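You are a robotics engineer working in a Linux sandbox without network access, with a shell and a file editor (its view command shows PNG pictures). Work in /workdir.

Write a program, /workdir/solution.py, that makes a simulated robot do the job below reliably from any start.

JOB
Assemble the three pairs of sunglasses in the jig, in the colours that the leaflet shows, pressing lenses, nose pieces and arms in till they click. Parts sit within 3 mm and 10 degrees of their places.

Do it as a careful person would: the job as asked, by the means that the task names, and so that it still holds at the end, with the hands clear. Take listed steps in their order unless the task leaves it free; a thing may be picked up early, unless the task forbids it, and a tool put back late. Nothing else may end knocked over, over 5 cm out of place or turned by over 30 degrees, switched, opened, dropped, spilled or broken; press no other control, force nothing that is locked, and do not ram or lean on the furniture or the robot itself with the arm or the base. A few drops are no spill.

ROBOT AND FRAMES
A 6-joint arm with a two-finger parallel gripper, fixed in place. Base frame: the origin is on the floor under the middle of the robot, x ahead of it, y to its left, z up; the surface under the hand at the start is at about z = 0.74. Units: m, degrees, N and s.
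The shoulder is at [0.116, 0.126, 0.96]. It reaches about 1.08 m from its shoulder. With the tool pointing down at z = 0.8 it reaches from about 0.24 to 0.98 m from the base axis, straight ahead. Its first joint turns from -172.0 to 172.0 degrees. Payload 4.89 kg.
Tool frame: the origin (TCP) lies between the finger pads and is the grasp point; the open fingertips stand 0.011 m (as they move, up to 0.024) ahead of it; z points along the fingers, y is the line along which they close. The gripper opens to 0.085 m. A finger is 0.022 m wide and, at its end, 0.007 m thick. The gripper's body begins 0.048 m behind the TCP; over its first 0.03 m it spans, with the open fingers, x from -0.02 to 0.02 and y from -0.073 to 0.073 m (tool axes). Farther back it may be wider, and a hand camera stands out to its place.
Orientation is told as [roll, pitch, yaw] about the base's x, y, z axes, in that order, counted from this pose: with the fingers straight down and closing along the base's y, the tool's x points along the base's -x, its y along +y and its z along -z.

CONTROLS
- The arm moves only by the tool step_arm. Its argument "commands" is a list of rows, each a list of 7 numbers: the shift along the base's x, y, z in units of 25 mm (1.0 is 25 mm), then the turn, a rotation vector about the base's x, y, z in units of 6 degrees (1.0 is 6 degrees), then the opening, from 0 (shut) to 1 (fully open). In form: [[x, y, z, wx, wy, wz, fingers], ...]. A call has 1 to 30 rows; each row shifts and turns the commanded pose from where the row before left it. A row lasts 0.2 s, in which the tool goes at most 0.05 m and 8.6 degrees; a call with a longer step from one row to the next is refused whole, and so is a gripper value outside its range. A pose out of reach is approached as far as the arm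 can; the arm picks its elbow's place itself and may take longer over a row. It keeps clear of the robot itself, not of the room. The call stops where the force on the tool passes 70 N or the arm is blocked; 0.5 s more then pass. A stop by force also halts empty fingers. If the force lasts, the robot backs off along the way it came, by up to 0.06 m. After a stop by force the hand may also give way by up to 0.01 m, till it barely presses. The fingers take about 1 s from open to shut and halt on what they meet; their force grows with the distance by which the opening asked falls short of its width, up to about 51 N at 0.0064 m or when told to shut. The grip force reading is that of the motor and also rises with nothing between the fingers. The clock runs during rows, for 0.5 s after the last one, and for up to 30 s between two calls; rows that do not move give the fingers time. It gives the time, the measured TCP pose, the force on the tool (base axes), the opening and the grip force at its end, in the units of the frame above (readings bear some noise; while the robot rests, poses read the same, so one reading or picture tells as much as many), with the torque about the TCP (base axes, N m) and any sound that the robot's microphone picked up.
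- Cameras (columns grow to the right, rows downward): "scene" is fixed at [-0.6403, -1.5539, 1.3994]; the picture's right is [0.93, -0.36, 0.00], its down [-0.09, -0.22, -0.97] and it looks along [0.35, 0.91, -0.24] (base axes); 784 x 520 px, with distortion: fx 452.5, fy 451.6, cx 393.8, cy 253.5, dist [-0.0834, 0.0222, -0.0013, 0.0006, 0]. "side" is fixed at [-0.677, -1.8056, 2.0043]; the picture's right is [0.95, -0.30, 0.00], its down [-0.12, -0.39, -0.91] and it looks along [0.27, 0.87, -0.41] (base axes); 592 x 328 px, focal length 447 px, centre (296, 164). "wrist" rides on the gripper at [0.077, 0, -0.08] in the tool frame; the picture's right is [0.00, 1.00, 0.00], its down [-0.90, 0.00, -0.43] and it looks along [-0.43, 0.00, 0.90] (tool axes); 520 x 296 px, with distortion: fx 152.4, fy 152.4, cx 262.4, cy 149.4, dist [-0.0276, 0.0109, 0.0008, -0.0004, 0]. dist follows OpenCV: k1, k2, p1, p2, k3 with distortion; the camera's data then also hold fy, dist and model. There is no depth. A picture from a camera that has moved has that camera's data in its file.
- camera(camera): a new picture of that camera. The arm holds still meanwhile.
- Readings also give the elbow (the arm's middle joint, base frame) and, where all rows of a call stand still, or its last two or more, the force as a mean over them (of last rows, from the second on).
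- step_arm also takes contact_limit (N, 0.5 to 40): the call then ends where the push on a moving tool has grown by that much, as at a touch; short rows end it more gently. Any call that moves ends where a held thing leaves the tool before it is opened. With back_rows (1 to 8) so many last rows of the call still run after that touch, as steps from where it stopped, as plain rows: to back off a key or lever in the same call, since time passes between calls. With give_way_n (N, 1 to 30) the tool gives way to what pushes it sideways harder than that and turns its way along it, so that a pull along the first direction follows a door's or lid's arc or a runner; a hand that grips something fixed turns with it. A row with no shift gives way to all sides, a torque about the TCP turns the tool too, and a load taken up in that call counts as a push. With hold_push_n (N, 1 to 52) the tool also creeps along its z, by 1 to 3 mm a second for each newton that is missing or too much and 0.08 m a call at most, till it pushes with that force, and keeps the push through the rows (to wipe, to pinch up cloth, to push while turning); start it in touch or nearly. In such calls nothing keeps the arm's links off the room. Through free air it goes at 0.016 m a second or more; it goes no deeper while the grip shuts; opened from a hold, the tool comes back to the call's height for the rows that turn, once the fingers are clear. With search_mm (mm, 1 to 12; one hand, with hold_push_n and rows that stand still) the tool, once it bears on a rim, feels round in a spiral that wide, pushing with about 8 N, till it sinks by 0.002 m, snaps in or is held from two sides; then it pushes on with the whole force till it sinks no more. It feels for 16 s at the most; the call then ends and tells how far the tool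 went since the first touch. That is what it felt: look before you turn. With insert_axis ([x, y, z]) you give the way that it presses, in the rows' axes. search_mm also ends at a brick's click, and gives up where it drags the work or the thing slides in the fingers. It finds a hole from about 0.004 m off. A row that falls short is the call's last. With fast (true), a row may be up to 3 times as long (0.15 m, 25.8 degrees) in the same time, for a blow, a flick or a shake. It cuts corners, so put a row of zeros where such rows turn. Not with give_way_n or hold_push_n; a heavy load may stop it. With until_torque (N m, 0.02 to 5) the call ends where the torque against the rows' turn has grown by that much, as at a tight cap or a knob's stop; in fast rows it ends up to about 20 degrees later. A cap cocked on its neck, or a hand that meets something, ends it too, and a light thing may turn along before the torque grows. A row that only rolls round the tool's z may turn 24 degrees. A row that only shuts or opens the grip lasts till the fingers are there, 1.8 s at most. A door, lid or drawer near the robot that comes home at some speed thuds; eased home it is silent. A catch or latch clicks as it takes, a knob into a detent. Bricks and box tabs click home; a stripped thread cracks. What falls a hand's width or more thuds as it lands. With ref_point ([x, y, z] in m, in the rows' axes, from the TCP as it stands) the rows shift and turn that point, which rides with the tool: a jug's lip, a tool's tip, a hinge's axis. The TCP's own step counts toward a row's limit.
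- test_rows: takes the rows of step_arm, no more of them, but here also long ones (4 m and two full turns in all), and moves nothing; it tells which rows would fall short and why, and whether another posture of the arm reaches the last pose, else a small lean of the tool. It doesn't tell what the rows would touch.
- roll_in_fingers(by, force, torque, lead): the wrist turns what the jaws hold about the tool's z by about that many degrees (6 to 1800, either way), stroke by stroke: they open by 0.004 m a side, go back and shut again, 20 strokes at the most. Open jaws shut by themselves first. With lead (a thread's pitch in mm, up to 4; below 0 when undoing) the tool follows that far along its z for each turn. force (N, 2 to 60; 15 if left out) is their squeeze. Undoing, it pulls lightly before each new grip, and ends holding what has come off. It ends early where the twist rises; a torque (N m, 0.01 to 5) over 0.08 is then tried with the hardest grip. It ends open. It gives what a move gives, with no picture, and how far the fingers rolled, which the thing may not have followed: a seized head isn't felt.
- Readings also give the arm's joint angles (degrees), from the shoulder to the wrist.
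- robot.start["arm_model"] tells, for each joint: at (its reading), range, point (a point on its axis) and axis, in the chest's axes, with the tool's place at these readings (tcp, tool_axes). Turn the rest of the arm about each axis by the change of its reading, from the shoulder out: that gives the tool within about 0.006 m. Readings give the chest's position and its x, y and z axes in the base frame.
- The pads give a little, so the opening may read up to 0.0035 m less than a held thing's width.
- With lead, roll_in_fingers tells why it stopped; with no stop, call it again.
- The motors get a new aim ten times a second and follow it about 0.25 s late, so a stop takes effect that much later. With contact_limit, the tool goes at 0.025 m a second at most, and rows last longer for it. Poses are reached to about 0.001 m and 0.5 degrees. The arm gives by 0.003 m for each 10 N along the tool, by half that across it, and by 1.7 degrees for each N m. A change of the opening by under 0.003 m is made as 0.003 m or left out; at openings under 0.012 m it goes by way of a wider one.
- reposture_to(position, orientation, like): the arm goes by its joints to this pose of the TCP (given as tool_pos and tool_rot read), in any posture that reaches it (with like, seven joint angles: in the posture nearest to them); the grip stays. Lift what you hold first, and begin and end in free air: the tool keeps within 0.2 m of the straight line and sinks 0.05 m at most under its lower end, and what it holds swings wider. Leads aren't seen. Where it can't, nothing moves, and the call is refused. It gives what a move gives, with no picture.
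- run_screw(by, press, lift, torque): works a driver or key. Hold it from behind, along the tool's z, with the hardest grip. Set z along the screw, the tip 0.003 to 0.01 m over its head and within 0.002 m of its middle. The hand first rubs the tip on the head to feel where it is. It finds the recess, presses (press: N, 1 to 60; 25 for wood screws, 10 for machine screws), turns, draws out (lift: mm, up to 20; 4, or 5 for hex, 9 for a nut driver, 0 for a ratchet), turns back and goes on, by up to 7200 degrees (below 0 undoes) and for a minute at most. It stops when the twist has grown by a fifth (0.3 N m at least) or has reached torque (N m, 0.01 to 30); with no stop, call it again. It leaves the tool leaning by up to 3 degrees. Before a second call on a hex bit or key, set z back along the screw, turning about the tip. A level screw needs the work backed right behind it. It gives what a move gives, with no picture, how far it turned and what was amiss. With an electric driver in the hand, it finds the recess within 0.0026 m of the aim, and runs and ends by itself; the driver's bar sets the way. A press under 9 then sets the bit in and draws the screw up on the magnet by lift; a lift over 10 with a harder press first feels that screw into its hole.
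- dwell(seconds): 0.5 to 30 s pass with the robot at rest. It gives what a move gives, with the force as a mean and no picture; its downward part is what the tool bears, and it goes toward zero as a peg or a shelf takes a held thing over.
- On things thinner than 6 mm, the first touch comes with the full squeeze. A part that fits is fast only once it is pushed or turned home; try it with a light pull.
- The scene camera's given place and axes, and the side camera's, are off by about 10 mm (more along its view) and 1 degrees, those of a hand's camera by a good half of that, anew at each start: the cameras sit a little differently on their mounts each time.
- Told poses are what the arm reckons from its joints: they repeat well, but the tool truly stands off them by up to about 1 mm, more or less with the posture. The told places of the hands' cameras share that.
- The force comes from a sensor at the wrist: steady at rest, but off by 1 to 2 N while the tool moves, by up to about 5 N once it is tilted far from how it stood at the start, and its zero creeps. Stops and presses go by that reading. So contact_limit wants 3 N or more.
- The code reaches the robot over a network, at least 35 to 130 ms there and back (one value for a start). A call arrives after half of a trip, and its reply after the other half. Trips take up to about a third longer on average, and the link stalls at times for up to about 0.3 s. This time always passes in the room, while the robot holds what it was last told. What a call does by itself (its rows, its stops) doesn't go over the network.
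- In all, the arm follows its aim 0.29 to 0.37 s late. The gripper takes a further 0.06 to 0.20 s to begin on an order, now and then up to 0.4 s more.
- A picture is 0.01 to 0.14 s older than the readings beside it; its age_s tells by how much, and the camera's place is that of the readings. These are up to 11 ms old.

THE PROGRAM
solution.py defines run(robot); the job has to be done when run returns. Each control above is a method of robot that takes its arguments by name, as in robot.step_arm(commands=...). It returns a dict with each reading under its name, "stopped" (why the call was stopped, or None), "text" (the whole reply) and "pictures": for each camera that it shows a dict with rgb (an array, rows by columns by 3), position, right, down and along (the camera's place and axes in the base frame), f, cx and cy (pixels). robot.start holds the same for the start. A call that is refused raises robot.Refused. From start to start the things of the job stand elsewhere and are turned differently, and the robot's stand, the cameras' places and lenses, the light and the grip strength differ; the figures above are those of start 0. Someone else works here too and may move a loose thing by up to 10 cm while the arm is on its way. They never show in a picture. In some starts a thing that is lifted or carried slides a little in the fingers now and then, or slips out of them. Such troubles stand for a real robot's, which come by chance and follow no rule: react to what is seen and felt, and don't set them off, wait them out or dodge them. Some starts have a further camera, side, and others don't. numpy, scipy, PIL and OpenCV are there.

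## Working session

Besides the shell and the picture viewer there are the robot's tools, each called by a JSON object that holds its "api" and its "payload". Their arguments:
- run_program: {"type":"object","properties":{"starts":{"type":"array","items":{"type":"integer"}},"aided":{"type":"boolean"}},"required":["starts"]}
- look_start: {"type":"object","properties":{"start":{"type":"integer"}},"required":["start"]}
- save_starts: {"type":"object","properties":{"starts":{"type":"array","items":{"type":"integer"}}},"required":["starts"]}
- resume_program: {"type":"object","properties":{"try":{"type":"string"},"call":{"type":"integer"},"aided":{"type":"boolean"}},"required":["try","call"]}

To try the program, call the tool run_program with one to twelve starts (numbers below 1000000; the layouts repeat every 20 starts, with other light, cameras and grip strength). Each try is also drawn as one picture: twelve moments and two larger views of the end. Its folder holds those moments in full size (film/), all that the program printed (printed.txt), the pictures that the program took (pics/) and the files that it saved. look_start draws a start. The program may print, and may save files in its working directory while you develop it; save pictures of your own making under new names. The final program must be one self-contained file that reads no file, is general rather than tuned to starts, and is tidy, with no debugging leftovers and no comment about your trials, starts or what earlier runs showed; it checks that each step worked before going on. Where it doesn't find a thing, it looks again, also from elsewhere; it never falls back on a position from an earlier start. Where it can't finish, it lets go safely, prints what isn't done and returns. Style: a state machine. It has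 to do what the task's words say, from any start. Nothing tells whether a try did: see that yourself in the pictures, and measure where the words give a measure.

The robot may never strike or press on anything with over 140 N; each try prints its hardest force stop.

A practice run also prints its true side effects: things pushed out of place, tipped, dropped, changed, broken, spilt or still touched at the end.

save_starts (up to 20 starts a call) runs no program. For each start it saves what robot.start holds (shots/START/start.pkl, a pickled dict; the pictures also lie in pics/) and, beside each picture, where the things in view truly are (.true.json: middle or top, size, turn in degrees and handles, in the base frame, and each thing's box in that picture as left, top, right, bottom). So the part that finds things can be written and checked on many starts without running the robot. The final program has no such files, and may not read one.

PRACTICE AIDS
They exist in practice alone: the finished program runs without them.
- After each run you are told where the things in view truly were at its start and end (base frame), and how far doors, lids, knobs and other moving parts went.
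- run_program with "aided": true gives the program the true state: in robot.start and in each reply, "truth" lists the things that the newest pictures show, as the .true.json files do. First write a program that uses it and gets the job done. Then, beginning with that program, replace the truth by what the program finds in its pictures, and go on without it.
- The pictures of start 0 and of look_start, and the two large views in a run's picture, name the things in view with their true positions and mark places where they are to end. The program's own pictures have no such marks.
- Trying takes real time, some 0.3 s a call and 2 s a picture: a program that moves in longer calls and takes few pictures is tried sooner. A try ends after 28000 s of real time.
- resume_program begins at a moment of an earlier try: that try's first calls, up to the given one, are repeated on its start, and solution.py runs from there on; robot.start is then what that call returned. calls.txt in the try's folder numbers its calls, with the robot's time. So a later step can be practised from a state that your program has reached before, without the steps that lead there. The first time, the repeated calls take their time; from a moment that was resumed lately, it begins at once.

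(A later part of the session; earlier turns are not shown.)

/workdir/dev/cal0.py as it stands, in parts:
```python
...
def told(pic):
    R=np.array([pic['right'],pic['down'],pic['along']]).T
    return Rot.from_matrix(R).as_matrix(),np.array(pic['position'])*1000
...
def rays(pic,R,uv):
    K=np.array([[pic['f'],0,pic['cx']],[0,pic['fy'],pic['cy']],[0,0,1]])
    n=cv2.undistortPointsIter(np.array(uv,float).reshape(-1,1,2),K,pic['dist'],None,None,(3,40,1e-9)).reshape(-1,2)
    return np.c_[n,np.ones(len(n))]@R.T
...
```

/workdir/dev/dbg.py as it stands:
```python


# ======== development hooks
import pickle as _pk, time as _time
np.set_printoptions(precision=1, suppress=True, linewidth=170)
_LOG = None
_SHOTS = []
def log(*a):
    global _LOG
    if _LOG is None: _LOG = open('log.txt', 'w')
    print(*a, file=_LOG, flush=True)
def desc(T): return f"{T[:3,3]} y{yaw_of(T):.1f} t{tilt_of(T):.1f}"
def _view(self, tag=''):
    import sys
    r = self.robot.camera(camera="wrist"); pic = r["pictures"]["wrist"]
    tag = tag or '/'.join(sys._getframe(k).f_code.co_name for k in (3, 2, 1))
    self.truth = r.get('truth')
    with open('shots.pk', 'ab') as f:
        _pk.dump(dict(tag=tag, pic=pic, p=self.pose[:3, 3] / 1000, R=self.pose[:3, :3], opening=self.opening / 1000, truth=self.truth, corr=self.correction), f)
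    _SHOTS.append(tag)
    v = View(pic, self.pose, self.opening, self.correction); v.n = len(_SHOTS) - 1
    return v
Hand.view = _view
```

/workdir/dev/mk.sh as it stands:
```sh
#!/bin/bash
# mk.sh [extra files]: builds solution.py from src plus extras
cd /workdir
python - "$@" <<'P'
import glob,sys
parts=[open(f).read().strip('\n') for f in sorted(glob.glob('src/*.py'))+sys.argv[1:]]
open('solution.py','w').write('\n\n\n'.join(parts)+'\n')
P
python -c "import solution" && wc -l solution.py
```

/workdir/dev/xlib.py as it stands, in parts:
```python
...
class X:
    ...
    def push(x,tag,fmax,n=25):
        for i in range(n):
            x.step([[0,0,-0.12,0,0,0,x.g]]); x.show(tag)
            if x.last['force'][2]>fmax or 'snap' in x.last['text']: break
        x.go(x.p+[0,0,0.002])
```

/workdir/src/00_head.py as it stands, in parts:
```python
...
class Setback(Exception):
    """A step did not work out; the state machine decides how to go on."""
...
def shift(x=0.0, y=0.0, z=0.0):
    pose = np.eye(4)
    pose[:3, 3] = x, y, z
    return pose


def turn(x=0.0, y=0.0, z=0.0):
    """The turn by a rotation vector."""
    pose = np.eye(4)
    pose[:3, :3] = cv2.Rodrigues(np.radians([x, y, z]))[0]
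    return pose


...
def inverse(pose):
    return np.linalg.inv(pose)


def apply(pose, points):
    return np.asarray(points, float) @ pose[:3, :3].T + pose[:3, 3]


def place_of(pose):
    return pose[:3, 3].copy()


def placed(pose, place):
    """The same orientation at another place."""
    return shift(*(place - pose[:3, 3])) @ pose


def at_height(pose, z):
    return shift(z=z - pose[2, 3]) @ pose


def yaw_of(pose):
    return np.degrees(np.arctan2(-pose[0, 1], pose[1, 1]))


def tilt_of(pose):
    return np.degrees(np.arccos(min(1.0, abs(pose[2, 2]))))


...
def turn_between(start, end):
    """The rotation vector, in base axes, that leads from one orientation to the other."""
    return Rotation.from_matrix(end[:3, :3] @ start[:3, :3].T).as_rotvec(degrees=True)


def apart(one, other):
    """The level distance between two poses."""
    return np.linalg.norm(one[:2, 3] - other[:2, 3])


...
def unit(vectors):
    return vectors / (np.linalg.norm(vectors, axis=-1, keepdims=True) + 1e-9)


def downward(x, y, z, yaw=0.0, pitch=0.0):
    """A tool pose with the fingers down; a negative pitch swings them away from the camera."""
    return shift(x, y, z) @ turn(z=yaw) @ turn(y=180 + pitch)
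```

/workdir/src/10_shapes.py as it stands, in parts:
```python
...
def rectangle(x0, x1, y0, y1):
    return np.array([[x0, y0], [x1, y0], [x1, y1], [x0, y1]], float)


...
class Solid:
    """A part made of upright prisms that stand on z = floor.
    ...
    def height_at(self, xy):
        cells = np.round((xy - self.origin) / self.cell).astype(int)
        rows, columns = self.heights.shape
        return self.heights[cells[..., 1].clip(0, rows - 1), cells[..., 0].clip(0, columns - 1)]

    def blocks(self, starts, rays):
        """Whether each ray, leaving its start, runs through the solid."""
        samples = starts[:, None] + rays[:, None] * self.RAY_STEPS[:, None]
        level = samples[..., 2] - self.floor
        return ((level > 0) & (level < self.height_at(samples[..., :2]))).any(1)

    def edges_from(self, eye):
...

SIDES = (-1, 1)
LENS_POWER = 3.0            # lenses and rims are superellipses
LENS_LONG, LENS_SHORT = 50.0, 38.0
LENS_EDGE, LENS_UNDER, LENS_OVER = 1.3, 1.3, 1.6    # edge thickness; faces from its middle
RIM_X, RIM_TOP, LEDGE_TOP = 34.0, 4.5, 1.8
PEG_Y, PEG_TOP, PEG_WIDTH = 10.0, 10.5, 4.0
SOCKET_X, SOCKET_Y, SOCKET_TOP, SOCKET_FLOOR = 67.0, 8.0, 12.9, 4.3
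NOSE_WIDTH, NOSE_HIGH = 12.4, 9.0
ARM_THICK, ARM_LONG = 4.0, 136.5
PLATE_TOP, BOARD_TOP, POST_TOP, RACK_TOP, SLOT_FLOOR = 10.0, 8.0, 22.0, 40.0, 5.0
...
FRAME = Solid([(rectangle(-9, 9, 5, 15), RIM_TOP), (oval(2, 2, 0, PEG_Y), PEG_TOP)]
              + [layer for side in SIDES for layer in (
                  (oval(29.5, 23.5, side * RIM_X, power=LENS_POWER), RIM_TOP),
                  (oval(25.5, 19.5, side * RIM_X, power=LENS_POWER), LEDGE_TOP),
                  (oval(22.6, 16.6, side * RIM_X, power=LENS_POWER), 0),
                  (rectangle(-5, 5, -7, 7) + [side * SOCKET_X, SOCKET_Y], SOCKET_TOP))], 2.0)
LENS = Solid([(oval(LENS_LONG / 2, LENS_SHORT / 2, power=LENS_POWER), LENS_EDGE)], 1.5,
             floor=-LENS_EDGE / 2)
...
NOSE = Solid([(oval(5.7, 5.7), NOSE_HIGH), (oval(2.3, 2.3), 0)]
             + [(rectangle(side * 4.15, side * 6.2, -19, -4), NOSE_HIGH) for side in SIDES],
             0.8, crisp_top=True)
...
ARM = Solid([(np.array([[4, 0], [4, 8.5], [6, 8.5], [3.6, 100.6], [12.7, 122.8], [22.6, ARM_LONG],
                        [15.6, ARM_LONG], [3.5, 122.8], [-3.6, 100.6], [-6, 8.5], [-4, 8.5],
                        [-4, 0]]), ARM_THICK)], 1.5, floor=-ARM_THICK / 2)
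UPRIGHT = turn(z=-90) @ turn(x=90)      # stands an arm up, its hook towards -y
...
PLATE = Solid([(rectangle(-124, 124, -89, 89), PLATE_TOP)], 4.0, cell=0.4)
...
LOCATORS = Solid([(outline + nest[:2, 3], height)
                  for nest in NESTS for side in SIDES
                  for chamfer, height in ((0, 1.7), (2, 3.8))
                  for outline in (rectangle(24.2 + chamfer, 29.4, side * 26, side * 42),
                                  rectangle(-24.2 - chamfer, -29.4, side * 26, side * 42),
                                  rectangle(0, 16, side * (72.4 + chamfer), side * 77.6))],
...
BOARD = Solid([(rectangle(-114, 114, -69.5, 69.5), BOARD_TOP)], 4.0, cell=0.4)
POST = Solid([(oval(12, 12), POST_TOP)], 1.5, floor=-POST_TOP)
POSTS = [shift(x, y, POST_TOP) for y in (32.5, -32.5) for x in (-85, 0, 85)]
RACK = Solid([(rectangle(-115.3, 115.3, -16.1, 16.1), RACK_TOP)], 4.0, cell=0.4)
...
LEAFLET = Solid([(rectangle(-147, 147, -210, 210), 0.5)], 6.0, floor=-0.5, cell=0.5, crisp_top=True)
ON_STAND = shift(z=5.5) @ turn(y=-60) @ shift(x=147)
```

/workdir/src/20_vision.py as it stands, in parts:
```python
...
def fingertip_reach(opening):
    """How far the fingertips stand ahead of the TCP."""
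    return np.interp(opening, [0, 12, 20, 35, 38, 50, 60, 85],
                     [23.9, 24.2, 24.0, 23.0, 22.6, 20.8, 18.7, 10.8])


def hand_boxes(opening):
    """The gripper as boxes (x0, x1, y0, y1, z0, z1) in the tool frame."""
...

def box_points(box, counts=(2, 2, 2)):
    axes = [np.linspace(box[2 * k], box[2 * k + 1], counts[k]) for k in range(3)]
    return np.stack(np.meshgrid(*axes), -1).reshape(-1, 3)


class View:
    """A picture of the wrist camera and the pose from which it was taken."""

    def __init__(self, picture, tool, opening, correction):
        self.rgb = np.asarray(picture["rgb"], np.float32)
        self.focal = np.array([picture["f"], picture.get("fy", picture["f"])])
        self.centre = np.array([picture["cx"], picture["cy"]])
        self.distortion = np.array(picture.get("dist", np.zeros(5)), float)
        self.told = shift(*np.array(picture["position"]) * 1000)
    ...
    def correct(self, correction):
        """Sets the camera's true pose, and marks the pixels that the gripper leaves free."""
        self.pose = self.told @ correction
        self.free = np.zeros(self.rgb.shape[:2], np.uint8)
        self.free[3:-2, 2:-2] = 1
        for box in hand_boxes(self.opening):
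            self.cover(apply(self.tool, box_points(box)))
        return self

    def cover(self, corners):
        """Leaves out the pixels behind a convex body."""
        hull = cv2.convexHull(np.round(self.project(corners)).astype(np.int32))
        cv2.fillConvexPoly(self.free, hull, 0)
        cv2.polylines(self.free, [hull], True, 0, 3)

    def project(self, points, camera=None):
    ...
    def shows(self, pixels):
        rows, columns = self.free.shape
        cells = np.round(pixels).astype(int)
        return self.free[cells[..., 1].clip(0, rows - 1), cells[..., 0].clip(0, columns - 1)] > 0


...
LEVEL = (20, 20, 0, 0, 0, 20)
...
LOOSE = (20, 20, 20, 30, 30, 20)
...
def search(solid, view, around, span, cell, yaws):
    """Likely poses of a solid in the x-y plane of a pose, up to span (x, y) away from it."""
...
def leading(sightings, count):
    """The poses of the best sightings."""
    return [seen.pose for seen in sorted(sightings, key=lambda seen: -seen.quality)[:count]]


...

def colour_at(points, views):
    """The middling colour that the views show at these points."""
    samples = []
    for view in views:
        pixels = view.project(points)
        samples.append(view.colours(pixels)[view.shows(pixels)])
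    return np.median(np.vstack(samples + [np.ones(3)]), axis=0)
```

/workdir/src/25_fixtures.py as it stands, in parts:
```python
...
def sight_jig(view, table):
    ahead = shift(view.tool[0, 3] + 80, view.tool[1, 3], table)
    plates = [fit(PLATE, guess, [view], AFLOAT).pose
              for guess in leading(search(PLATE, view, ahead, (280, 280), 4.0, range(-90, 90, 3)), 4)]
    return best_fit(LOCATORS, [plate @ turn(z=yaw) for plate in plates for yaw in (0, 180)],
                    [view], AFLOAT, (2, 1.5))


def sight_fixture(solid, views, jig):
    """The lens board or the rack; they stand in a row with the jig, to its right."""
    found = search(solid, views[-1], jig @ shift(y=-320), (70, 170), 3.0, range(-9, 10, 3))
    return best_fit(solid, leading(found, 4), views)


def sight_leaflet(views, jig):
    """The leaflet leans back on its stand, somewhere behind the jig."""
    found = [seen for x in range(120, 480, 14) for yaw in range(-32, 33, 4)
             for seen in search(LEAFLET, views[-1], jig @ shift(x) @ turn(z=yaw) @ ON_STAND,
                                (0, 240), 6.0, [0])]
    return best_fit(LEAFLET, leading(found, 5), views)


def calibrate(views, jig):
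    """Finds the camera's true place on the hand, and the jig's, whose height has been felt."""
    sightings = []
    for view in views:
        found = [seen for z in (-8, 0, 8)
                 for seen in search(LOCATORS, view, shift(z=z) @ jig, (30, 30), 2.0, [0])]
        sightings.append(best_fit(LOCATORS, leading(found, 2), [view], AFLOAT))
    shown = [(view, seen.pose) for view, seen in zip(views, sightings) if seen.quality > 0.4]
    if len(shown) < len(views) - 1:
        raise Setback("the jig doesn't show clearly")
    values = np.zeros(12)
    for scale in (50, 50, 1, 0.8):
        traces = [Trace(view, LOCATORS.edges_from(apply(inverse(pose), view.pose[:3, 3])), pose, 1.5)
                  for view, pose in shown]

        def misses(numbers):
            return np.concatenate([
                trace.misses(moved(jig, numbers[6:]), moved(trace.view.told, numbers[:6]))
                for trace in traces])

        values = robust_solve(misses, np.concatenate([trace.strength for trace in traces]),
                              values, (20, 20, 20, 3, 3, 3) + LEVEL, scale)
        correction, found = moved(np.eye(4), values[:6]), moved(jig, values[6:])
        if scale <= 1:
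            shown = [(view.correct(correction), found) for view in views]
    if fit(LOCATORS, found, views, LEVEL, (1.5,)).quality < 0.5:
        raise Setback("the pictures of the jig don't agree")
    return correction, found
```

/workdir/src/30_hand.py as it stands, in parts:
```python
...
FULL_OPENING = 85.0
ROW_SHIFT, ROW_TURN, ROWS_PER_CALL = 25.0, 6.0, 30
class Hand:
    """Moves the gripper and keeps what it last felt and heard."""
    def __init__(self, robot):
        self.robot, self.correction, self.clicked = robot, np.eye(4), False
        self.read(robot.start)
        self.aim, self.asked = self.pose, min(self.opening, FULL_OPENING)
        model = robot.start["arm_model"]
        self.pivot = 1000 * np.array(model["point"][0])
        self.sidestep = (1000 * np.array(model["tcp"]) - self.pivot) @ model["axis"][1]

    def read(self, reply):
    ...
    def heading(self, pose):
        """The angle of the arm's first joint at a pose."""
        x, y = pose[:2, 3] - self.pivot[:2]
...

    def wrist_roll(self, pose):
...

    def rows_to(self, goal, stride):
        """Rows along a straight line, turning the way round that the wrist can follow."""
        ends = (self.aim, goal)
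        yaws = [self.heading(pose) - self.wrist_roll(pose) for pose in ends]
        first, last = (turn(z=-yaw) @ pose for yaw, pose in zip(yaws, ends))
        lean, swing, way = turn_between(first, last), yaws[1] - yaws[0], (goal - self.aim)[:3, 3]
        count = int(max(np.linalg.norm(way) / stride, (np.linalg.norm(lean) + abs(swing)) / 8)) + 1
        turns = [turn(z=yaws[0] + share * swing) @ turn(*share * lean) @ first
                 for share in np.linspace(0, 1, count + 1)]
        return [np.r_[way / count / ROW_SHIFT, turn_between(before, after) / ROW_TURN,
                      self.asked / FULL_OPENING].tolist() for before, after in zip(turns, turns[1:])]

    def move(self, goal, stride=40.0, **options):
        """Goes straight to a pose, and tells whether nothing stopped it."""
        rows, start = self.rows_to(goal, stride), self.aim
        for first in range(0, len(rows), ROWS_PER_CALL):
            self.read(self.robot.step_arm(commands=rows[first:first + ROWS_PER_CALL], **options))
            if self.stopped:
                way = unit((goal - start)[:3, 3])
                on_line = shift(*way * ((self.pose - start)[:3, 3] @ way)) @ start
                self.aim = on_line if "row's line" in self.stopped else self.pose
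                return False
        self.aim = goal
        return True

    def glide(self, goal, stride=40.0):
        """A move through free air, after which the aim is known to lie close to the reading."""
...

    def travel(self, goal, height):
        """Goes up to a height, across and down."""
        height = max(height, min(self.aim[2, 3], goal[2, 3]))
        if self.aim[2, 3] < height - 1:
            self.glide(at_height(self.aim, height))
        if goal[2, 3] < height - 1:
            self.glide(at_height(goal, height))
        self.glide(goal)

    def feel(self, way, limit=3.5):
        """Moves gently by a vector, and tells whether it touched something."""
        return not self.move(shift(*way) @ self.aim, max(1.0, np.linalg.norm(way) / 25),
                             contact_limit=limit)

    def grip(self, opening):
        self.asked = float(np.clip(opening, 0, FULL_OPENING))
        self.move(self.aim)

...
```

```bash
cd /workdir && python - <<'E'
s=open('src/10_shapes.py').read()
s=s.replace('''    def blocks(self, starts, rays):
        """Whether each ray, leaving its start, runs through the solid."""
        samples = starts[:, None] + rays[:, None] * self.RAY_STEPS[:, None]
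        level = samples[..., 2] - self.floor
        return ((level > 0) & (level < self.height_at(samples[..., :2]))).any(1)
''','''    def contains(self, points):
        level = points[..., 2] - self.floor
        return (level > 0) & (level < self.height_at(points[..., :2]))

    def blocks(self, starts, rays):
        """Whether each ray, leaving its start, runs through the solid."""
        return self.contains(starts[:, None] + rays[:, None] * self.RAY_STEPS[:, None]).any(1)
''')
open('src/10_shapes.py','w').write(s)
s=open('src/20_vision.py').read()
s=s[:s.index('def colour_at')]+'''# ---------------------------------------------------------------- colours

# Red, green and blue as shares of those of the jig's grey plate.
PLASTICS = {"white": (1.05, 1.05, 0.95), "red": (0.7, 0.25, 0.23), "black": (0.24, 0.25, 0.22)}
TINTS = {"blue": (0.26, 0.53, 1.1), "brown": (0.6, 0.36, 0.17), "green": (0.27, 0.5, 0.28)}


def colour_at(points, views):
    """The colour that the views show at these points, leaving out glints."""
    samples = [np.ones(3)]
    for view in views:
        pixels = view.project(points)
        samples.append(view.colours(pixels)[view.shows(pixels)])
    return np.percentile(np.vstack(samples), 35, axis=0)


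def colour_gap(colour, other):
    """How unlike two colours are; hue counts for more than brightness."""
    ratio = np.log((np.asarray(colour) + 0.03) / (np.asarray(other) + 0.03))
    return np.linalg.norm(ratio - 0.6 * ratio.mean())


def colour_name(colour, palette):
    return min(palette, key=lambda name: colour_gap(colour, palette[name]), default="")
'''
open('src/20_vision.py','w').write(s)
s=open('src/30_hand.py').read()
a=s.index('    def rows_to'); b=s.index('    def move(')
s=s[:a]+'''    def path(self, start, goal, stride):
        """Poses along a straight line, turning the way round that the wrist can follow."""
        yaws = [self.heading(pose) - self.wrist_roll(pose) for pose in (start, goal)]
        first, last = turn(z=-yaws[0]) @ start, turn(z=-yaws[1]) @ goal
        lean, swing, way = turn_between(first, last), yaws[1] - yaws[0], (goal - start)[:3, 3]
        count = int(max(np.linalg.norm(way) / stride, (np.linalg.norm(lean) + abs(swing)) / 8)) + 2
        return [placed(turn(z=yaws[0] + share * swing) @ turn(*share * lean) @ first,
                       place_of(start) + share * way) for share in np.linspace(0, 1, count)]

    def rows_along(self, poses):
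        return [np.r_[(after - before)[:3, 3] / ROW_SHIFT, turn_between(before, after) / ROW_TURN,
                      self.asked / FULL_OPENING].tolist() for before, after in zip(poses, poses[1:])]

    def reaches(self, goal):
        """Whether the arm can take a pose, with a little to spare."""
        if abs(self.wrist_roll(goal)) > 160:
            return False
        further = shift(*6 * unit(goal[:2, 3])) @ goal
        rows = self.rows_along(self.path(self.aim, further, 40.0)[:-1:4] + [further])
        return "would fall short" not in self.robot.test_rows(commands=rows)["text"]

'''+s[b:]
s=s.replace("rows, start = self.rows_to(goal, stride), self.aim","rows, start = self.rows_along(self.path(self.aim, goal, stride)), self.aim")
a=s.index('    def travel'); b=s.index('    def feel(')
s=s[:a]+'''    def lift(self, height):
        self.glide(shift(z=height) @ self.aim, 15.0)

'''+s[b:]
s=s.replace('''    def grip(self, opening):''','''    def push(self, force, depth):
        """Pushes straight down until it clicks, or the force or depth is reached; then eases off."""
        start, rest, self.clicked = self.pose, self.aim, False
        zero = self.force
        for _ in range(40):
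            load, sunk = self.force - zero, start[2, 3] - self.pose[2, 3]
            if self.clicked or load[2] > force or sunk > depth:
                break
            relief = (0.6 * (start - self.pose)[:2, 3] + 0.15 * load[:2]).clip(-1, 1)
            if not self.move(shift(*relief, -min(2.0, force / 6)) @ self.aim):
                break
        self.move(at_height(rest, self.pose[2, 3]))
        return self.clicked

    def holds(self, width):
        return self.squeeze > 8 and -3.0 < self.opening - width < 2.5

    def grip(self, opening):''')
open('src/30_hand.py','w').write(s)
E
cat > src/27_leaflet.py <<'E'
# ---------------------------------------------------------------- reading the leaflet

# The last two drawings on the page: the finished job from above, and seen at a slant.
PLAN_SCALE = 0.417
PLAN = Solid([(PLAN_SCALE * rectangle(-124, 124, -89, 89), 0.2)], 2.0, floor=-0.2, crisp_top=True)
PLAN_ON_PAGE, SKETCH_ON_PAGE = shift(-83, -129), shift(-65, 35)


def read_colours(leaflet, plan_view, sketch_view):
    return [("white", "blue"), ("red", "brown"), ("black", "green")]
E
cat > src/40_kinds.py <<'E'
# ---------------------------------------------------------------- the four kinds of part

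@dataclass
class Grip:
    tool: np.ndarray        # the tool's pose in the part's axes
    width: float
    opening: float          # on the way in
    cost: float
    direct: bool = True     # otherwise the part has to be set down and gripped anew
    grounded: bool = False  # the fingertips go down onto what the part lies on


def pinch(point, yaw, pitch, width, along=0.0):
    """The tool pose whose fingertips end at a point, so far along their width."""
    return downward(*point, yaw, pitch) @ shift(-along, 0, -fingertip_reach(width))


def sine(angle):
    return np.sin(np.radians(abs(angle)))


class Kind:
    """How a kind of part is found, gripped and fitted."""

    palette = PLASTICS
    symmetries = (0,)
    spread = LEVEL
    looks = ((150, 0, 10),)     # distance, yaw and pitch of the close looks before gripping
    least_quality = 0.55
    squeeze = 20.0              # how far the fingers are told to close beyond its width
    lift = 28.0
    detent = 0.0                # how far over its seat it rests until it is pressed in

    def guesses(self, bench, view, spot, span):
        found = [seen for height in (0, PLATE_TOP) for seen in search(
            self.solid, view, shift(*spot[:2], bench.table + height), (span, span), *self.raster)]
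        return leading(found, 10)


class Frame(Kind):
    """Held by the peg on its bridge, and laid between the locators."""

    name, solid, raster = "frame", FRAME, (2.0, range(0, 360, 6))
    seats = [np.eye(4)]
    spread = (20, 20, 0.1, 0.1, 0.1, 20)
    in_hand = (3, 1, 0.1, 0.3, 0.3, 10)

    def guesses(self, bench, view, spot, span):
        return [guess @ turn(z=yaw) for guess in super().guesses(bench, view, spot, span)[:6]
                for yaw in (0, 180)]

    def grips(self, pose):
        for pitch, yaw in itertools.product((0, -12, -18, -24), range(0, 360, 15)):
            point = (0, PEG_Y, RIM_TOP + 1.0 + 5 * sine(pitch))
            yield Grip(pinch(point, yaw, pitch, PEG_WIDTH, 6 * bool(pitch)), PEG_WIDTH, 14, -pitch)


class Lens(Kind):
    """Held by its edges, let into its rim and pressed in with the shut fingers."""

    name, solid, raster = "lens", LENS, (1.5, range(0, 180, 10))
    seats = [shift(side * RIM_X, 0, LEDGE_TOP + LENS_UNDER) for side in SIDES]
    palette, symmetries, spread = TINTS, (0, 180), LOOSE
    looks = ((160, -90, -8), (165, -90, 20))
    least_quality = 0.62
    in_hand = (3, 1, 0.15, 0.2, 1, 5)
    squeeze, detent = 4.0, 1.2

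    # The planes in which it can rest on, against or beside a post, and how far it may be off.
    RESTS = ([(shift(z=LENS_UNDER), (15, 15))]
             + [(turn(z=way) @ shift(12) @ turn(y=tilt) @ shift(out, 0, LENS_UNDER), (10, 8))
                for way in range(0, 360, 30) for tilt, out in ((34, 3), (24, 16))])

    def guesses(self, bench, view, spot, span):
        guesses = []
        for post in bench.posts():
            if apart(post, shift(*spot)) < span + 20:
                guesses += leading([seen for rest, room in self.RESTS
                                    for seen in search(LENS, view, post @ rest, room, *self.raster)], 7)
        for height in (0, BOARD_TOP, PLATE_TOP + RIM_TOP):
            flat = shift(*spot[:2], bench.table + height + LENS_UNDER)
            guesses += leading(search(LENS, view, flat, (span, span), *self.raster), 1 + span // 20)
        return guesses

    def grips(self, pose):
        for yaw, pitch, along, (depth, shallow), gap in itertools.product(
                (0, 180, 90, -90), (0, 10, -10, 20, -20, 30, -30), (0, 4, -4, 7, -7),
                ((4.0, 0), (3.0, 1.5), (0.5, 12)), (7, 4.5)):
            width = LENS_LONG if yaw % 180 else LENS_SHORT
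            grounded = depth < LENS_UNDER
            direct = width == LENS_SHORT and pitch == 0
            if not (grounded and (pitch or tilt_of(pose) > 8)):
                yield Grip(pinch((0, 0, -depth), yaw, pitch, width, along), width, width + gap,
                           shallow + 6 * (not direct) + abs(pitch) / 20 + (along / 4.5) ** 2
                           + (7 - gap) / 2, direct, grounded)


class Nose(Kind):
    """Held across its pads and pressed onto the peg."""

    name, solid, raster = "nose piece", NOSE, (1.2, range(0, 360, 12))
    seats = [shift(0, PEG_Y, RIM_TOP)]
    palette = {}
    spread = (20, 20, 0.3, 0.3, 0.3, 20)
    looks = ((140, 0, -5), (150, 0, 20))
    in_hand = (3, 1, 0.15, 0.2, 0.5, 1)
    detent = 2.2

    def grips(self, pose):
        for pitch, yaw, gap, along in itertools.product((0, -12, -22), (90, -90), (11, 5), (0, 6, -6)):
            point = (0, -4, max(2.8, 1.0 + (11 - along) * sine(pitch)))
            yield Grip(pinch(point, yaw, pitch, NOSE_WIDTH, along), NOSE_WIDTH, NOSE_WIDTH + gap,
                       point[2] - pitch + (11 - gap) / 3 + abs(along) / 2)


class Arm(Kind):
    """Drawn from the rack by its bend and pressed into its socket."""

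    name, solid, raster = "arm", ARM, (1.5, range(0, 360, 4))
    seats = [shift(side * SOCKET_X, SOCKET_Y, SOCKET_FLOOR) @ UPRIGHT for side in SIDES]
    spread = (1, 1, 0, 2, 2, 2)
    looks = ((210, -70, 0), (210, -110, 0))
    least_quality = 0.45
    in_hand = (0, 0.5, 0, 1, 5, 0)
    lift, detent = 50.0, 2.5

    def guesses(self, bench, view, spot, span):
        return [bench.rack @ slot @ turn(z=yaw) @ turn(x=2) @ UPRIGHT
                for slot in SLOTS for yaw in (0, 180)
                if apart(bench.rack @ slot, shift(*spot)) < span + 20]

    def grips(self, pose):
        for yaw in (90, -90):
            tool = inverse(UPRIGHT) @ pinch((0, -2, 95), yaw, 0, ARM_THICK)
            yield Grip(tool, ARM_THICK, 17, 3.0 * (yaw < 0))


FRAMES, LENSES, NOSES, ARMS = KINDS = Frame(), Lens(), Nose(), Arm()
E
cat > src/50_bench.py <<'E'
# ---------------------------------------------------------------- the bench

WRIST_BOXES = [(-46, 46, -46, 46, -290, -75), (20, 108, -38, 38, -135, -58)]    # wrist, camera


@dataclass(eq=False)
class Part:
    kind: Kind
    colour: str
    pose: np.ndarray
    quality: float
    fitted: bool = False

    def middle(self):
        return apply(self.pose, self.kind.solid.body.mean(0))


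class Bench:
    """What is known to be on the table, and how the hand gets about and looks at it."""

    def __init__(self, hand):
        self.hand, self.parts, self.table, self.left_edge = hand, [], TABLE_ABOUT, np.inf
        self.jig = self.board = self.rack = self.leaflet = self.grey = None

    def posts(self):
        return [self.board @ post for post in POSTS]

    def obstacles(self, but=None):
        return ([(PLATE, self.jig), (BOARD, self.board), (RACK, self.rack), (STAND, self.leaflet)]
                + [(POST, post) for post in self.posts()]
                + [(part.kind.solid, part.pose) for part in self.parts if part is not but])

    def clear(self, tool, opening, margin, but=None, load=()):
        """Whether the hand at this pose, with the boxes of its load, touches nothing."""
        boxes = np.sort(np.reshape(hand_boxes(opening) + WRIST_BOXES + list(load), (-1, 3, 2)))
        boxes = boxes + [-margin, margin]
        corners = apply(tool, box_corners(boxes).reshape(-1, 3))
        if corners[:, 2].min() < self.table or corners[:, 1].max() > self.left_edge:
            return False
        for solid, pose in self.obstacles(but):
            if apart(pose, tool) < solid.radius + 220:
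                edges = apply(inverse(tool) @ pose, solid.points)[:, None]
                if (solid.contains(apply(inverse(pose), corners)).any()
                        or ((edges > boxes[..., 0]) & (edges < boxes[..., 1])).all(2).any()):
                    return False
        return True

    def travel(self, goal, part=None, held=None):
        """Goes up, across and down to a pose, as low as is clear for the hand and its part."""
        hand, load = self.hand, []
        if part:
            points = apply(held, part.kind.solid.points)
            load = [np.c_[points.min(0), points.max(0)].ravel()]
        lowest = max(hand.aim[2, 3], goal[2, 3])
        for height in np.arange(lowest, lowest + 400, 12):
            way = hand.path(at_height(hand.aim, height), at_height(goal, height), 15.0)
            if all(self.clear(pose, opening, 6.0, part, load)
                   for pose in way for opening in {round(hand.opening), round(hand.asked)}):
                break
        else:
            raise Setback("there is no clear way")
        for pose in (way[0], way[-1]):
            if height > min(hand.aim[2, 3], goal[2, 3]) and abs(pose - hand.aim).max() > 0.02:
                hand.glide(pose)
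        hand.glide(goal)

    def view_of(self, spot, distance, yaw, pitch):
        """Takes a picture of a spot, from as near to the wished-for pose as there is room."""
        self.hand.asked = FULL_OPENING
        changes = sorted(itertools.product(range(0, 200, 20), (0, -40, 40, -90, 90), (0, -15, -30, -50)),
                         key=lambda change: change[0] + abs(change[1]) - 1.5 * change[2])
        for further, swing, nod in changes:
            tool = (downward(*spot, yaw + swing, pitch + nod)
                    @ shift(*-apply(self.hand.mount, [0, 0, distance + further])))
            if self.clear(tool, FULL_OPENING, 14.0) and self.hand.reaches(tool):
                self.travel(tool)
                return self.hand.view()
        raise Setback("there is no room to look")

    def look_for(self, kind, spot, span, looks):
        """Looks at a spot, and renews what is known of the loose parts of a kind around it."""
        views = [self.view_of(spot, *look) for look in looks]
        found = [fit(kind.solid, guess, views, kind.spread, (3, 2, 1.5, 1.5))
                 for guess in kind.guesses(self, views[-1], spot, span)]
        self.parts = [part for part in self.parts if part.fitted or part.kind is not kind
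                      or np.linalg.norm((part.middle() - spot)[:2]) > span]
        new = []
        for seen in sorted(found, key=lambda seen: -seen.quality):
            colour = colour_at(apply(seen.pose, kind.solid.body), views) / self.grey
            part = Part(kind, colour_name(colour, kind.palette), seen.pose, seen.quality)
            if seen.quality > kind.least_quality and self.has_room(part):
                self.parts.append(part)
                new.append(part)
        return new

    def has_room(self, part):
        """Whether a part can be where it seems to be: not inside anything else."""
        middle = part.middle()
        return not (any(np.linalg.norm(other.middle() - middle) < 18
                        for other in self.parts if other.kind is part.kind)
                    or any(solid.contains(apply(inverse(pose), middle + [0, 0, 2]))
                           for solid, pose in self.obstacles()[:4]))

    def stations(self, near):
        """Spots from which the whole table is seen, the nearest first."""
        spots = [apply(self.jig, [x, y, 0]) for x in (-160, 20, 200, 330) for y in range(-420, 700, 190)]
        spots = [spot for spot in spots if spot[1] < self.left_edge
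                 and not STAND.contains(apply(inverse(self.leaflet), spot + [-60, 0, 5]))]
        return sorted(spots, key=lambda spot: np.linalg.norm(spot - near))
E
cat > src/60_machine.py <<'E'
# ---------------------------------------------------------------- the state machine

TRIES = 6                   # for each part, and for getting ready
PRESS_FORCE = 54.0
HOVER = 14.0


@dataclass(eq=False)
class Task:
    kind: Kind
    colour: str
    nest: int
    seat: np.ndarray        # in the axes of the frame
    tries: int = 0
    done: bool = False

    def __str__(self):
        return f"{self.colour} {self.kind.name} of pair {self.nest + 1}".strip()


class Assembly:
    """Each state is a method that does one step, checks it and returns the next state.

    survey -> calibrate -> take_stock -> read_leaflet -> choose
    choose -> find -> plan -> pick -> gauge -> align -> set_in -> (press) -> check -> choose
    choose -> inspect -> finish; a Setback leads to recover.
    """

    def __init__(self, robot):
        self.robot, self.hand = robot, Hand(robot)
        self.bench = Bench(self.hand)
        self.tasks, self.frames, self.false_starts = [], {}, 0
        self.task = self.part = self.grip = self.held = self.seat = self.rest = self.lost_at = None

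    def run(self):
        state = self.survey
        while state:
            try:
                state = state()
            except (Setback, self.robot.Refused) as trouble:
                print(f"{self.task or 'getting ready'}: {trouble}")
                state = self.finish if state == self.recover else self.recover

    # ---- getting ready

    def survey(self):
        """Finds the jig from high above, with the camera's mount as it is told."""
        hand, bench = self.hand, self.bench
        hand.asked, height = FULL_OPENING, bench.table + 280 + 15 * self.false_starts
        hand.glide(at_height(hand.aim, height))
        for x, y in itertools.product((560, 680), (-50, -300, 200)):
            hand.glide(downward(x, y, height))
            seen = sight_jig(hand.view(), bench.table)
            if seen.quality > 0.5:
                bench.jig = at_height(seen.pose, bench.table)
                return self.calibrate
        raise Setback("the jig is not to be seen")

    def calibrate(self):
        """Views the empty jig from all sides and feels its height."""
        hand, bench, views = self.hand, self.bench, []
        hand.glide(at_height(bench.jig @ downward(-40, 0, 0), hand.aim[2, 3]))
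        for x, z, yaw, pitch in ((-70, 90, -150, 0), (-20, 80, -90, 0), (-40, 90, 0, -25),
                                 (-40, 110, 0, 20), (-70, 90, 125, 0), (-20, 80, 75, 0),
                                 (-40, 70, 0, 0)):
            hand.glide(bench.jig @ downward(x, 0, z, yaw, pitch))
            views.append(hand.view())
        hand.grip(0)
        hand.glide(bench.jig @ pinch((-42, 0, PLATE_TOP + 12), 0, 0, 0))
        if not hand.feel([0, 0, -24]):
            raise Setback("the jig was not felt")
        bench.table = hand.pose[2, 3] - fingertip_reach(0) - PLATE_TOP
        hand.lift(50)
        hand.correction, bench.jig = calibrate(views, at_height(bench.jig, bench.table))
        hand.mount = inverse(views[-1].tool) @ views[-1].pose
        bench.grey = colour_at(apply(bench.jig, PLATE.body), views)
        return self.take_stock

    def take_stock(self):
        """Finds the leaflet, the table's edge, and the rack and lens board with what they hold."""
        hand, bench, views = self.hand, self.bench, []
        hand.asked = FULL_OPENING
        for pose in ((-40, -40, 220, 0, -45), (-10, 60, 200, -15, -40), (-60, 380, 250),
                     (-45, -200, 250), (-45, -300, 250)):
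            hand.glide(bench.jig @ shift(-10 * self.false_starts) @ downward(*pose))
            views.append(hand.view())
        seen = [sight_leaflet(views[1::-1], bench.jig), sight_fixture(BOARD, views[3:], bench.jig),
                sight_fixture(RACK, views[3:], bench.jig)]
        if min(sighting.quality for sighting in seen) < 0.45:
            raise Setback("the leaflet, the lens board or the rack is not to be seen")
        bench.leaflet, bench.board, bench.rack = (sighting.pose for sighting in seen)
        bench.left_edge = left_edge(views[2], bench.jig)
        bench.look_for(ARMS, apply(bench.rack, [0, 0, 110]), 120, ARMS.looks)
        bench.look_for(LENSES, apply(bench.board, [0, 0, POST_TOP]), 130, LENSES.looks)
        bench.board = fit(BOARD, bench.board, [hand.view()]).pose
        return self.read_leaflet

    def read_leaflet(self):
        """Reads each pair's colours, and lists the work in the leaflet's order."""
        bench = self.bench
        yaw, further = yaw_of(bench.leaflet), 8 * self.false_starts
        views = [bench.view_of(place_of(bench.leaflet @ drawing), 135 + further, yaw, -35)
                 for drawing in (PLAN_ON_PAGE @ shift(x=15), SKETCH_ON_PAGE)]
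        colours = read_colours(bench.leaflet, *views)
        self.tasks = [Task(kind, next((name for name in colours[nest] if name in kind.palette), ""),
                           nest, seat)
                      for kind in KINDS for nest in reversed(range(len(NESTS))) for seat in kind.seats]
        return self.choose

    # ---- one part

    def choose(self):
        self.part = self.held = self.lost_at = None
        self.task = next((task for task in self.tasks if not task.done and task.tries < TRIES
                          and (task.kind is FRAMES or task.nest in self.frames)), None)
        return self.find if self.task else self.inspect

    def wanted(self, parts):
        """The handiest of these parts that will do for the task."""
        fitting = [part for part in parts if not part.fitted
                   and (part.kind, part.colour) == (self.task.kind, self.task.colour)]
        return max(fitting, key=lambda part: part.quality - tilt_of(part.pose) / 100, default=None)

    def find(self):
        """Looks closely at a part that is known, and searches the table while there is none."""
        bench, kind = self.bench, self.task.kind
        near = apply(bench.jig, [0, 200, 0]) if self.lost_at is None else self.lost_at
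        searches = [(spot, look) for look in ((210, 0, 15), (240, -60, 10))
                    for spot in [near] + bench.stations(near)]
        doubts = 0
        while searches and doubts < 25:
            known = self.wanted(bench.parts)
            if known is None:
                spot, look = searches.pop(0)
                bench.look_for(kind, spot, 130, [look])
                continue
            self.part = self.wanted(bench.look_for(kind, known.middle(), 24, kind.looks))
            if self.part:
                return self.plan
            doubts += 1
            if doubts == 1:
                searches.insert(0, (known.middle(), searches[0][1]))
        self.task.tries += TRIES // 2
        raise Setback("it is not to be found")

    def frame_pose(self):
        frame = self.frames.get(self.task.nest)
        return frame.pose if frame else self.bench.jig @ NESTS[self.task.nest]

    def plan(self):
        """Chooses the best grip for which there is room, both here and where the part goes."""
        hand, bench, part = self.hand, self.bench, self.part
        posts = [post @ shift(z=LENS_UNDER) @ turn(z=90) for post in bench.posts()
                 if all(other is part or apart(other.pose, post) > 48 for other in bench.parts)]
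        rests = sorted(posts, key=lambda post: apart(post, part.pose))[:2]
        options = []
        for grip, yaw in itertools.product(part.kind.grips(part.pose), part.kind.symmetries):
            for goal in [self.frame_pose() @ self.task.seat] if grip.direct else rests:
                ends = part.pose @ grip.tool, goal @ turn(z=yaw) @ grip.tool
                awkward = sum((hand.wrist_roll(end) / 120) ** 2 + tilt_of(end) / 15 for end in ends)
                options.append((grip.cost + awkward, grip, goal, yaw, ends))
        for _, grip, goal, yaw, (take, leave) in sorted(options, key=lambda option: option[0]):
            if (bench.clear(take, grip.opening, 0.6, part) and bench.clear(take, grip.width, 0.3, part)
                    and bench.clear(take @ shift(z=-25), grip.opening, 5.0, part)
                    and bench.clear(shift(z=HOVER) @ leave, grip.opening, 6.0, part)
                    and hand.reaches(take) and hand.reaches(leave)):
                self.grip, self.seat, self.rest = grip, self.task.seat @ turn(z=yaw), goal @ turn(z=yaw)
                return self.pick
        raise Setback("there is no room to grip it")

    def pick(self):
        hand, part, grip = self.hand, self.part, self.grip
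        self.lost_at = part.middle()
        self.bench.travel(part.pose @ grip.tool @ shift(z=-part.kind.lift))
        hand.grip(max(grip.opening, 30))
        seen = fit(part.kind.solid, part.pose, [hand.view()], (1, 1, 0, 0, 0, 1), (3, 2, 1.5))
        if seen.quality < 0.55 * part.quality:
            raise Setback("it is no longer where it was")
        part.pose = seen.pose
        take = part.pose @ grip.tool
        hand.asked = grip.opening
        hand.glide(take @ shift(z=14 - part.kind.lift))
        touched = hand.feel((take @ shift(z=4.0 * grip.grounded) - hand.aim)[:3, 3], 4.0)
        if touched and (inverse(take) @ hand.pose)[2, 3] < -1.8:
            raise Setback("the fingers met something on the way in")
        hand.grip(grip.width - part.kind.squeeze)
        if not hand.holds(grip.width):
            raise Setback("the fingers missed it")
        held = inverse(hand.pose) @ part.pose
        self.held = shift(y=-(held @ grip.tool)[1, 3]) @ held
        hand.lift(part.kind.lift)
        return self.gauge

    def carry(self, goal):
        """Brings the held part to a pose."""
        self.bench.travel(goal @ inverse(self.held), self.part, self.held)
        if not self.hand.holds(self.grip.width):
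            raise Setback("it slipped out of the fingers")

    def sight_held(self, view, reaches):
        tips = view.tool @ shift(z=fingertip_reach(view.opening) - 3)
        kind = self.part.kind
        return fit(kind.solid, view.tool @ self.held, [view], kind.in_hand, reaches, tips)

    def gauge(self):
        """Measures how the part sits in the fingers, with bare table behind it."""
        hand, bench, kind = self.hand, self.bench, self.part.kind
        bare = apply(bench.jig, [-70, -127, 0])
        if kind is ARMS:
            self.carry(placed(self.rest, bare + [0, 0, 18]))
            if not hand.feel([0, 0, -30], 3.0):
                raise Setback("its end was not felt")
            self.held = inverse(hand.pose) @ at_height(hand.pose @ self.held, bench.table)
            hand.lift(20)
        elif kind is LENSES:
            self.carry(placed(self.rest, bare + [0, 0, 35]))
        seen = self.sight_held(hand.view(), (6, 4, 3, 2, 1.5))
        if seen.quality < 0.3:
            raise Setback("it is not to be seen in the fingers")
        self.held = inverse(hand.pose) @ seen.pose
        return self.align if self.grip.direct else self.set_aside

    def set_aside(self):
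        """Lays a lens that was awkward to grip squarely on a free post."""
        self.carry(shift(z=HOVER) @ self.rest)
        self.hand.feel([0, 0, -HOVER - 1], 3.0)
        self.let_go()
        self.part.pose = self.rest
        self.task.tries += 1
        return self.find if self.task.tries < TRIES else self.choose

    def let_go(self):
        self.part.pose, self.held = self.hand.pose @ self.held, None
        self.lost_at = self.part.middle()
        self.hand.grip(max(self.grip.width + 6, 14))
        self.hand.lift(self.part.kind.lift)

    def align(self):
        """Holds the part over its seat, and measures both in one picture."""
        hand, frame = self.hand, self.frames.get(self.task.nest)
        self.carry(shift(z=HOVER + 4 * (self.part.kind is ARMS)) @ self.frame_pose() @ self.seat)
        view = hand.view()
        seen = self.sight_held(view, (2, 1.5))
        if self.part.kind is FRAMES:
            self.held = inverse(hand.pose) @ seen.pose
        view.cover(apply(hand.pose @ self.held, self.part.kind.solid.points))
        if frame:
            below = fit(FRAME, frame.pose, [view], LEVEL, (3, 2, 1.5))
            frame.pose = below.pose
        else:
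            below = fit(LOCATORS, self.bench.jig, [view], (1, 1, 0, 0, 0, 0.2), (2, 1.5))
            self.bench.jig = below.pose
        if below.quality < 0.3:
            raise Setback("its seat is not to be seen")
        return self.set_in

    def set_in(self):
        """Lowers the part until it touches, trying beside that spot while it doesn't go in."""
        hand, kind = self.hand, self.part.kind
        goal = self.frame_pose() @ self.seat
        beside = [(0, 0, 0)] * (7 if kind is LENSES else 2)
        if kind is not LENSES:
            beside += [apply(turn(z=angle), [radius, 0, 0])
                       for radius in (1.3, 2.6) for angle in (0, 180, 60, 240, 120, 300)]
        hand.glide(at_height(goal @ inverse(self.held), hand.aim[2, 3] - 4))
        for attempt, offset in enumerate(beside):
            if attempt:
                across = (shift(*offset) @ goal - hand.pose @ self.held)[:2, 3]
                hand.lift(3)
                hand.glide(shift(*0.8 * across) @ hand.aim)
            if not hand.feel([0, 0, -24], 3.0):
                raise Setback("its seat was not felt")
            if kind is not LENSES:
                hand.push(5, 12)
            miss = (hand.pose @ self.held - goal)[:3, 3]
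            if (np.linalg.norm(miss[:2]) < 0.4 + 0.07 * attempt if kind is LENSES
                    else hand.clicked or miss[2] < kind.detent + 1.5):
                break
        else:
            raise Setback("it doesn't go into its seat")
        if kind in (NOSES, ARMS) and not hand.clicked:
            hand.push(PRESS_FORCE, 6)
        clicked = kind is not LENSES and hand.clicked
        self.let_go()
        return self.check if clicked or kind is FRAMES else self.press

    def press(self):
        """Presses a part that lies in its seat with the shut fingers, till it clicks."""
        hand, part = self.hand, self.part
        goal = self.frame_pose() @ self.seat
        if part.kind is ARMS:
            raise Setback("it didn't click")
        top = {LENSES: LENS_OVER, NOSES: NOSE_HIGH}[part.kind]
        view = hand.view()
        seen = fit(part.kind.solid, shift(z=part.kind.detent) @ goal, [view], LEVEL)
        hand.grip(0)
        onto = pinch(place_of(goal) + [0, 0, top], yaw_of(hand.aim), 0, 0)
        hand.glide(shift(z=8) @ onto)
        hand.feel([0, 0, -12], 3.0)
        proud = (hand.pose - onto)[2, 3]
        clicked = proud < part.kind.detent + 1.2 and hand.push(PRESS_FORCE, 5)
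        hand.lift(20)
        if not clicked:
            raise Setback("it didn't click")
        return self.check

    def check(self):
        """Sees that the part is in its place."""
        part, goal = self.part, self.frame_pose() @ self.seat
        self.hand.grip(50)
        seen = fit(part.kind.solid, goal, [self.hand.view()], (1, 1, 0, 0, 0, 2), (2, 1.5))
        if part.kind is FRAMES:
            if seen.quality < 0.4 or apart(seen.pose, goal) > 2:
                raise Setback("it doesn't lie in its nest")
            self.frames[self.task.nest], goal = part, seen.pose
        part.pose, part.fitted, self.task.done = goal, True, True
        return self.choose

    # ---- setbacks and the end

    def recover(self):
        hand = self.hand
        if self.task is None:
            self.false_starts += 1
            hand.lift(30)
            return self.survey if self.false_starts < TRIES and not self.tasks else self.finish
        self.task.tries += 1
        if self.held is not None and hand.holds(self.grip.width):
            hand.lift(HOVER)
            return self.gauge if self.task.tries < TRIES else self.put_back
        if self.held is not None:
            self.lost_at = place_of(at_height(hand.pose, self.bench.table))
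            self.bench.parts.remove(self.part)
            self.held = None
        hand.grip(hand.opening + 6)
        hand.lift(50)
        return self.find if self.task.tries < TRIES else self.choose

    def put_back(self):
        self.carry(shift(z=self.part.kind.lift) @ self.part.pose)
        self.hand.feel([0, 0, -self.part.kind.lift - 2])
        self.let_go()
        return self.choose

    def inspect(self):
        return self.finish

    def finish(self):
        self.hand.move(at_height(self.hand.aim, self.bench.table + 280))
        undone = [str(task) for task in self.tasks if not task.done]
        if self.tasks and not undone:
            print("All three pairs are assembled.")
        else:
            print("Not done:", ", ".join(undone) or "the whole job")


def run(robot):
    Assembly(robot).run()
E
python - <<'E'
s=open('src/20_vision.py').read()
a=s.index('def box_points'); b=s.index('class View')
s=s[:a]+'''def box_corners(boxes):
    ends = np.array(list(itertools.product((0, 1), repeat=3)))
    return np.reshape(boxes, (-1, 3, 2))[:, range(3), ends]


'''+s[b:]
s=s.replace('''        for box in hand_boxes(self.opening):
            self.cover(apply(self.tool, box_points(box)))''','''        for corners in box_corners(hand_boxes(self.opening)):
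            self.cover(apply(self.tool, corners))''')
open('src/20_vision.py','w').write(s)
s=open('src/10_shapes.py').read()
s=s.replace("ON_STAND =","STAND = Solid([(rectangle(-152, 150, -212, 212), 150)], 6.0, floor=-147, cell=0.5)\nON_STAND =").replace("SIDES = (-1, 1)\n","SIDES = (-1, 1)\nTABLE_ABOUT = 740.0\n")
open('src/10_shapes.py','w').write(s)
s=open('src/25_fixtures.py').read()
s=s.replace('def calibrate(','''def left_edge(view, jig):
    """The y up to which the hand may go: where the table's colour ends, a wall may begin."""
    strips = [apply(jig, [[x, y, 0] for x in range(-150, 50, 5)]) for y in range(200, 900, 10)]
    colours = unit(np.array([colour_at(strip, [view]) for strip in strips]))
    alike = np.linalg.norm(colours - np.median(colours[:20], axis=0), axis=1) < 0.07
    return strips[np.flatnonzero(alike).max(initial=20)][:, 1].min() - 10


def calibrate(''')
open('src/25_fixtures.py','w').write(s)
s=open('src/30_hand.py').read()
s=s.replace('''        self.robot, self.correction, self.clicked = robot, np.eye(4), False
''','''        self.robot, self.clicked = robot, False
        self.mount, self.correction = None, np.eye(4)       # of the camera, once calibrated
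''')
open('src/30_hand.py','w').write(s)
E
cat >> dev/dbg.py <<'E'
import sys as _sys
_A = [None]
def _tr(pose, name):
    T = [t for t in (getattr(_A[0].hand, 'truth', None) or []) if name in t['name']]
    if not T: return ''
    c = apply(pose, {'nose': [0, -7, 4.5], 'frame': [0, 0, 6.5], 'arm': [8.4, 68.3, 0]}.get(name, [0, 0, 0]))
    t = min(T, key=lambda t: np.linalg.norm(np.array(t['centre']) * 1000 - c))
    return f"| true-est {np.array(t['centre']) * 1000 - c} y{t['yaw']} t{t['tilt']}"
_NAMES = {id(FRAME): 'frame', id(LENS): 'lens', id(NOSE): 'nose', id(ARM): 'arm', id(LOCATORS): 'loc'}
_fit = fit
def fit(solid, guess, views, *a, **k):
    s = _fit(solid, guess, views, *a, **k); who = _sys._getframe(1).f_code.co_name
    if who in ('pick', 'sight_held', 'align', 'press', 'check', 'inspect', 'nudge', 'sight_frame'):
        n = _NAMES.get(id(solid), '?'); U = inverse(UPRIGHT) if n == 'arm' else np.eye(4)
        log(f"   fit {who} {n} #{views[-1].n} q{s.quality:.2f} {desc(s.pose @ U)} d{(s.pose - guess)[:3, 3]} r{turn_between(guess, s.pose)}", _tr(s.pose, n))
    return s
def _wrap(cls, name, after):
    f = getattr(cls, name)
    def g(self, *a, **k):
        r = f(self, *a, **k); after(self, r, *a); return r
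    setattr(cls, name, g)
def _miss():
    A = _A[0]
    if not A.task or A.seat is None: return ''
    goal = A.frame_pose() @ A.seat
    return f"miss {((A.hand.pose @ (A.held if A.held is not None else shift(z=23.9))) - goal)[:3, 3]}"
_wrap(Hand, 'feel', lambda h, r, *a: log('   feel', r, desc(h.pose), h.force, _miss()))
_wrap(Hand, 'push', lambda h, r, *a: log('   push', a, r, desc(h.pose), 'peak', h.peak, _miss(), setattr(h, 'peak', np.zeros(3)) or ''))
_wrap(Hand, 'grip', lambda h, r, *a: h.squeeze > 3 and log(f'   grip {h.asked:.1f} -> {h.opening:.1f} {h.squeeze}N', desc(h.pose), h.force))
def _read(h, r, reply):
    h.t = reply['t']; h.calls = getattr(h, 'calls', -1) + 1
    if h.force[2] > getattr(h, 'peak', -np.ones(3) * 99)[2]: h.peak = h.force
    for l in reply['text'].split('\n'):
        if l.startswith('heard') or (l.startswith('stopped') and "row's line" not in l): log('   !!', l[:90], desc(h.pose), h.force, h.opening)
_wrap(Hand, 'read', _read)
_wrap(Bench, 'look_for', lambda b, r, kind, spot, span, looks: log(f'   look #{len(_SHOTS) - 1}', kind.name, spot, span, *[f"\n      {p.colour} q{p.quality:.2f} {desc(p.pose)} {_tr(p.pose, kind.name.split()[0])}" for p in r]))
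def _run(self):
    _A[0] = self
    state = getattr(self, 'first', self.survey)
    while state:
        t0 = _time.process_time(); log(f"[{self.hand.t:.0f}s] {state.__name__} {self.task or ''}")
        try:
            was = state; state = state()
            if was == self.plan: g = self.grip; log('   grip', desc(g.tool), g.width, g.opening, round(g.cost, 1), g.direct, g.grounded, 'take', desc(self.part.pose @ g.tool))
            if was == self.take_stock: log('   edge', self.bench.left_edge - self.bench.jig[1, 3], desc(self.bench.leaflet), desc(self.bench.board), desc(self.bench.jig))
        except (Setback, self.robot.Refused) as trouble:
            print(f"{self.hand.t:.0f}s {state.__name__} {self.task or 'getting ready'}: {str(trouble)[:70]}"); log('   SETBACK', trouble)
            state = self.finish if state == self.recover else self.recover
        if _time.process_time() - t0 > 8: log('   cpu', round(_time.process_time() - t0))
    self.hand.asked = 85
    self.hand.glide(self.bench.jig @ downward(-20, 0, 280)); self.hand.glide(self.bench.jig @ downward(-20, 0, 200)); self.hand.view('end')
    _pk.dump(dict(jig=self.bench.jig, leaflet=self.bench.leaflet, board=self.bench.board, rack=self.bench.rack, corr=self.hand.correction, grey=self.bench.grey), open('bench.pk', 'wb'))
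Assembly.run = _run
E
dev/mk.sh dev/dbg.py
```

```text
1342 solution.py
```

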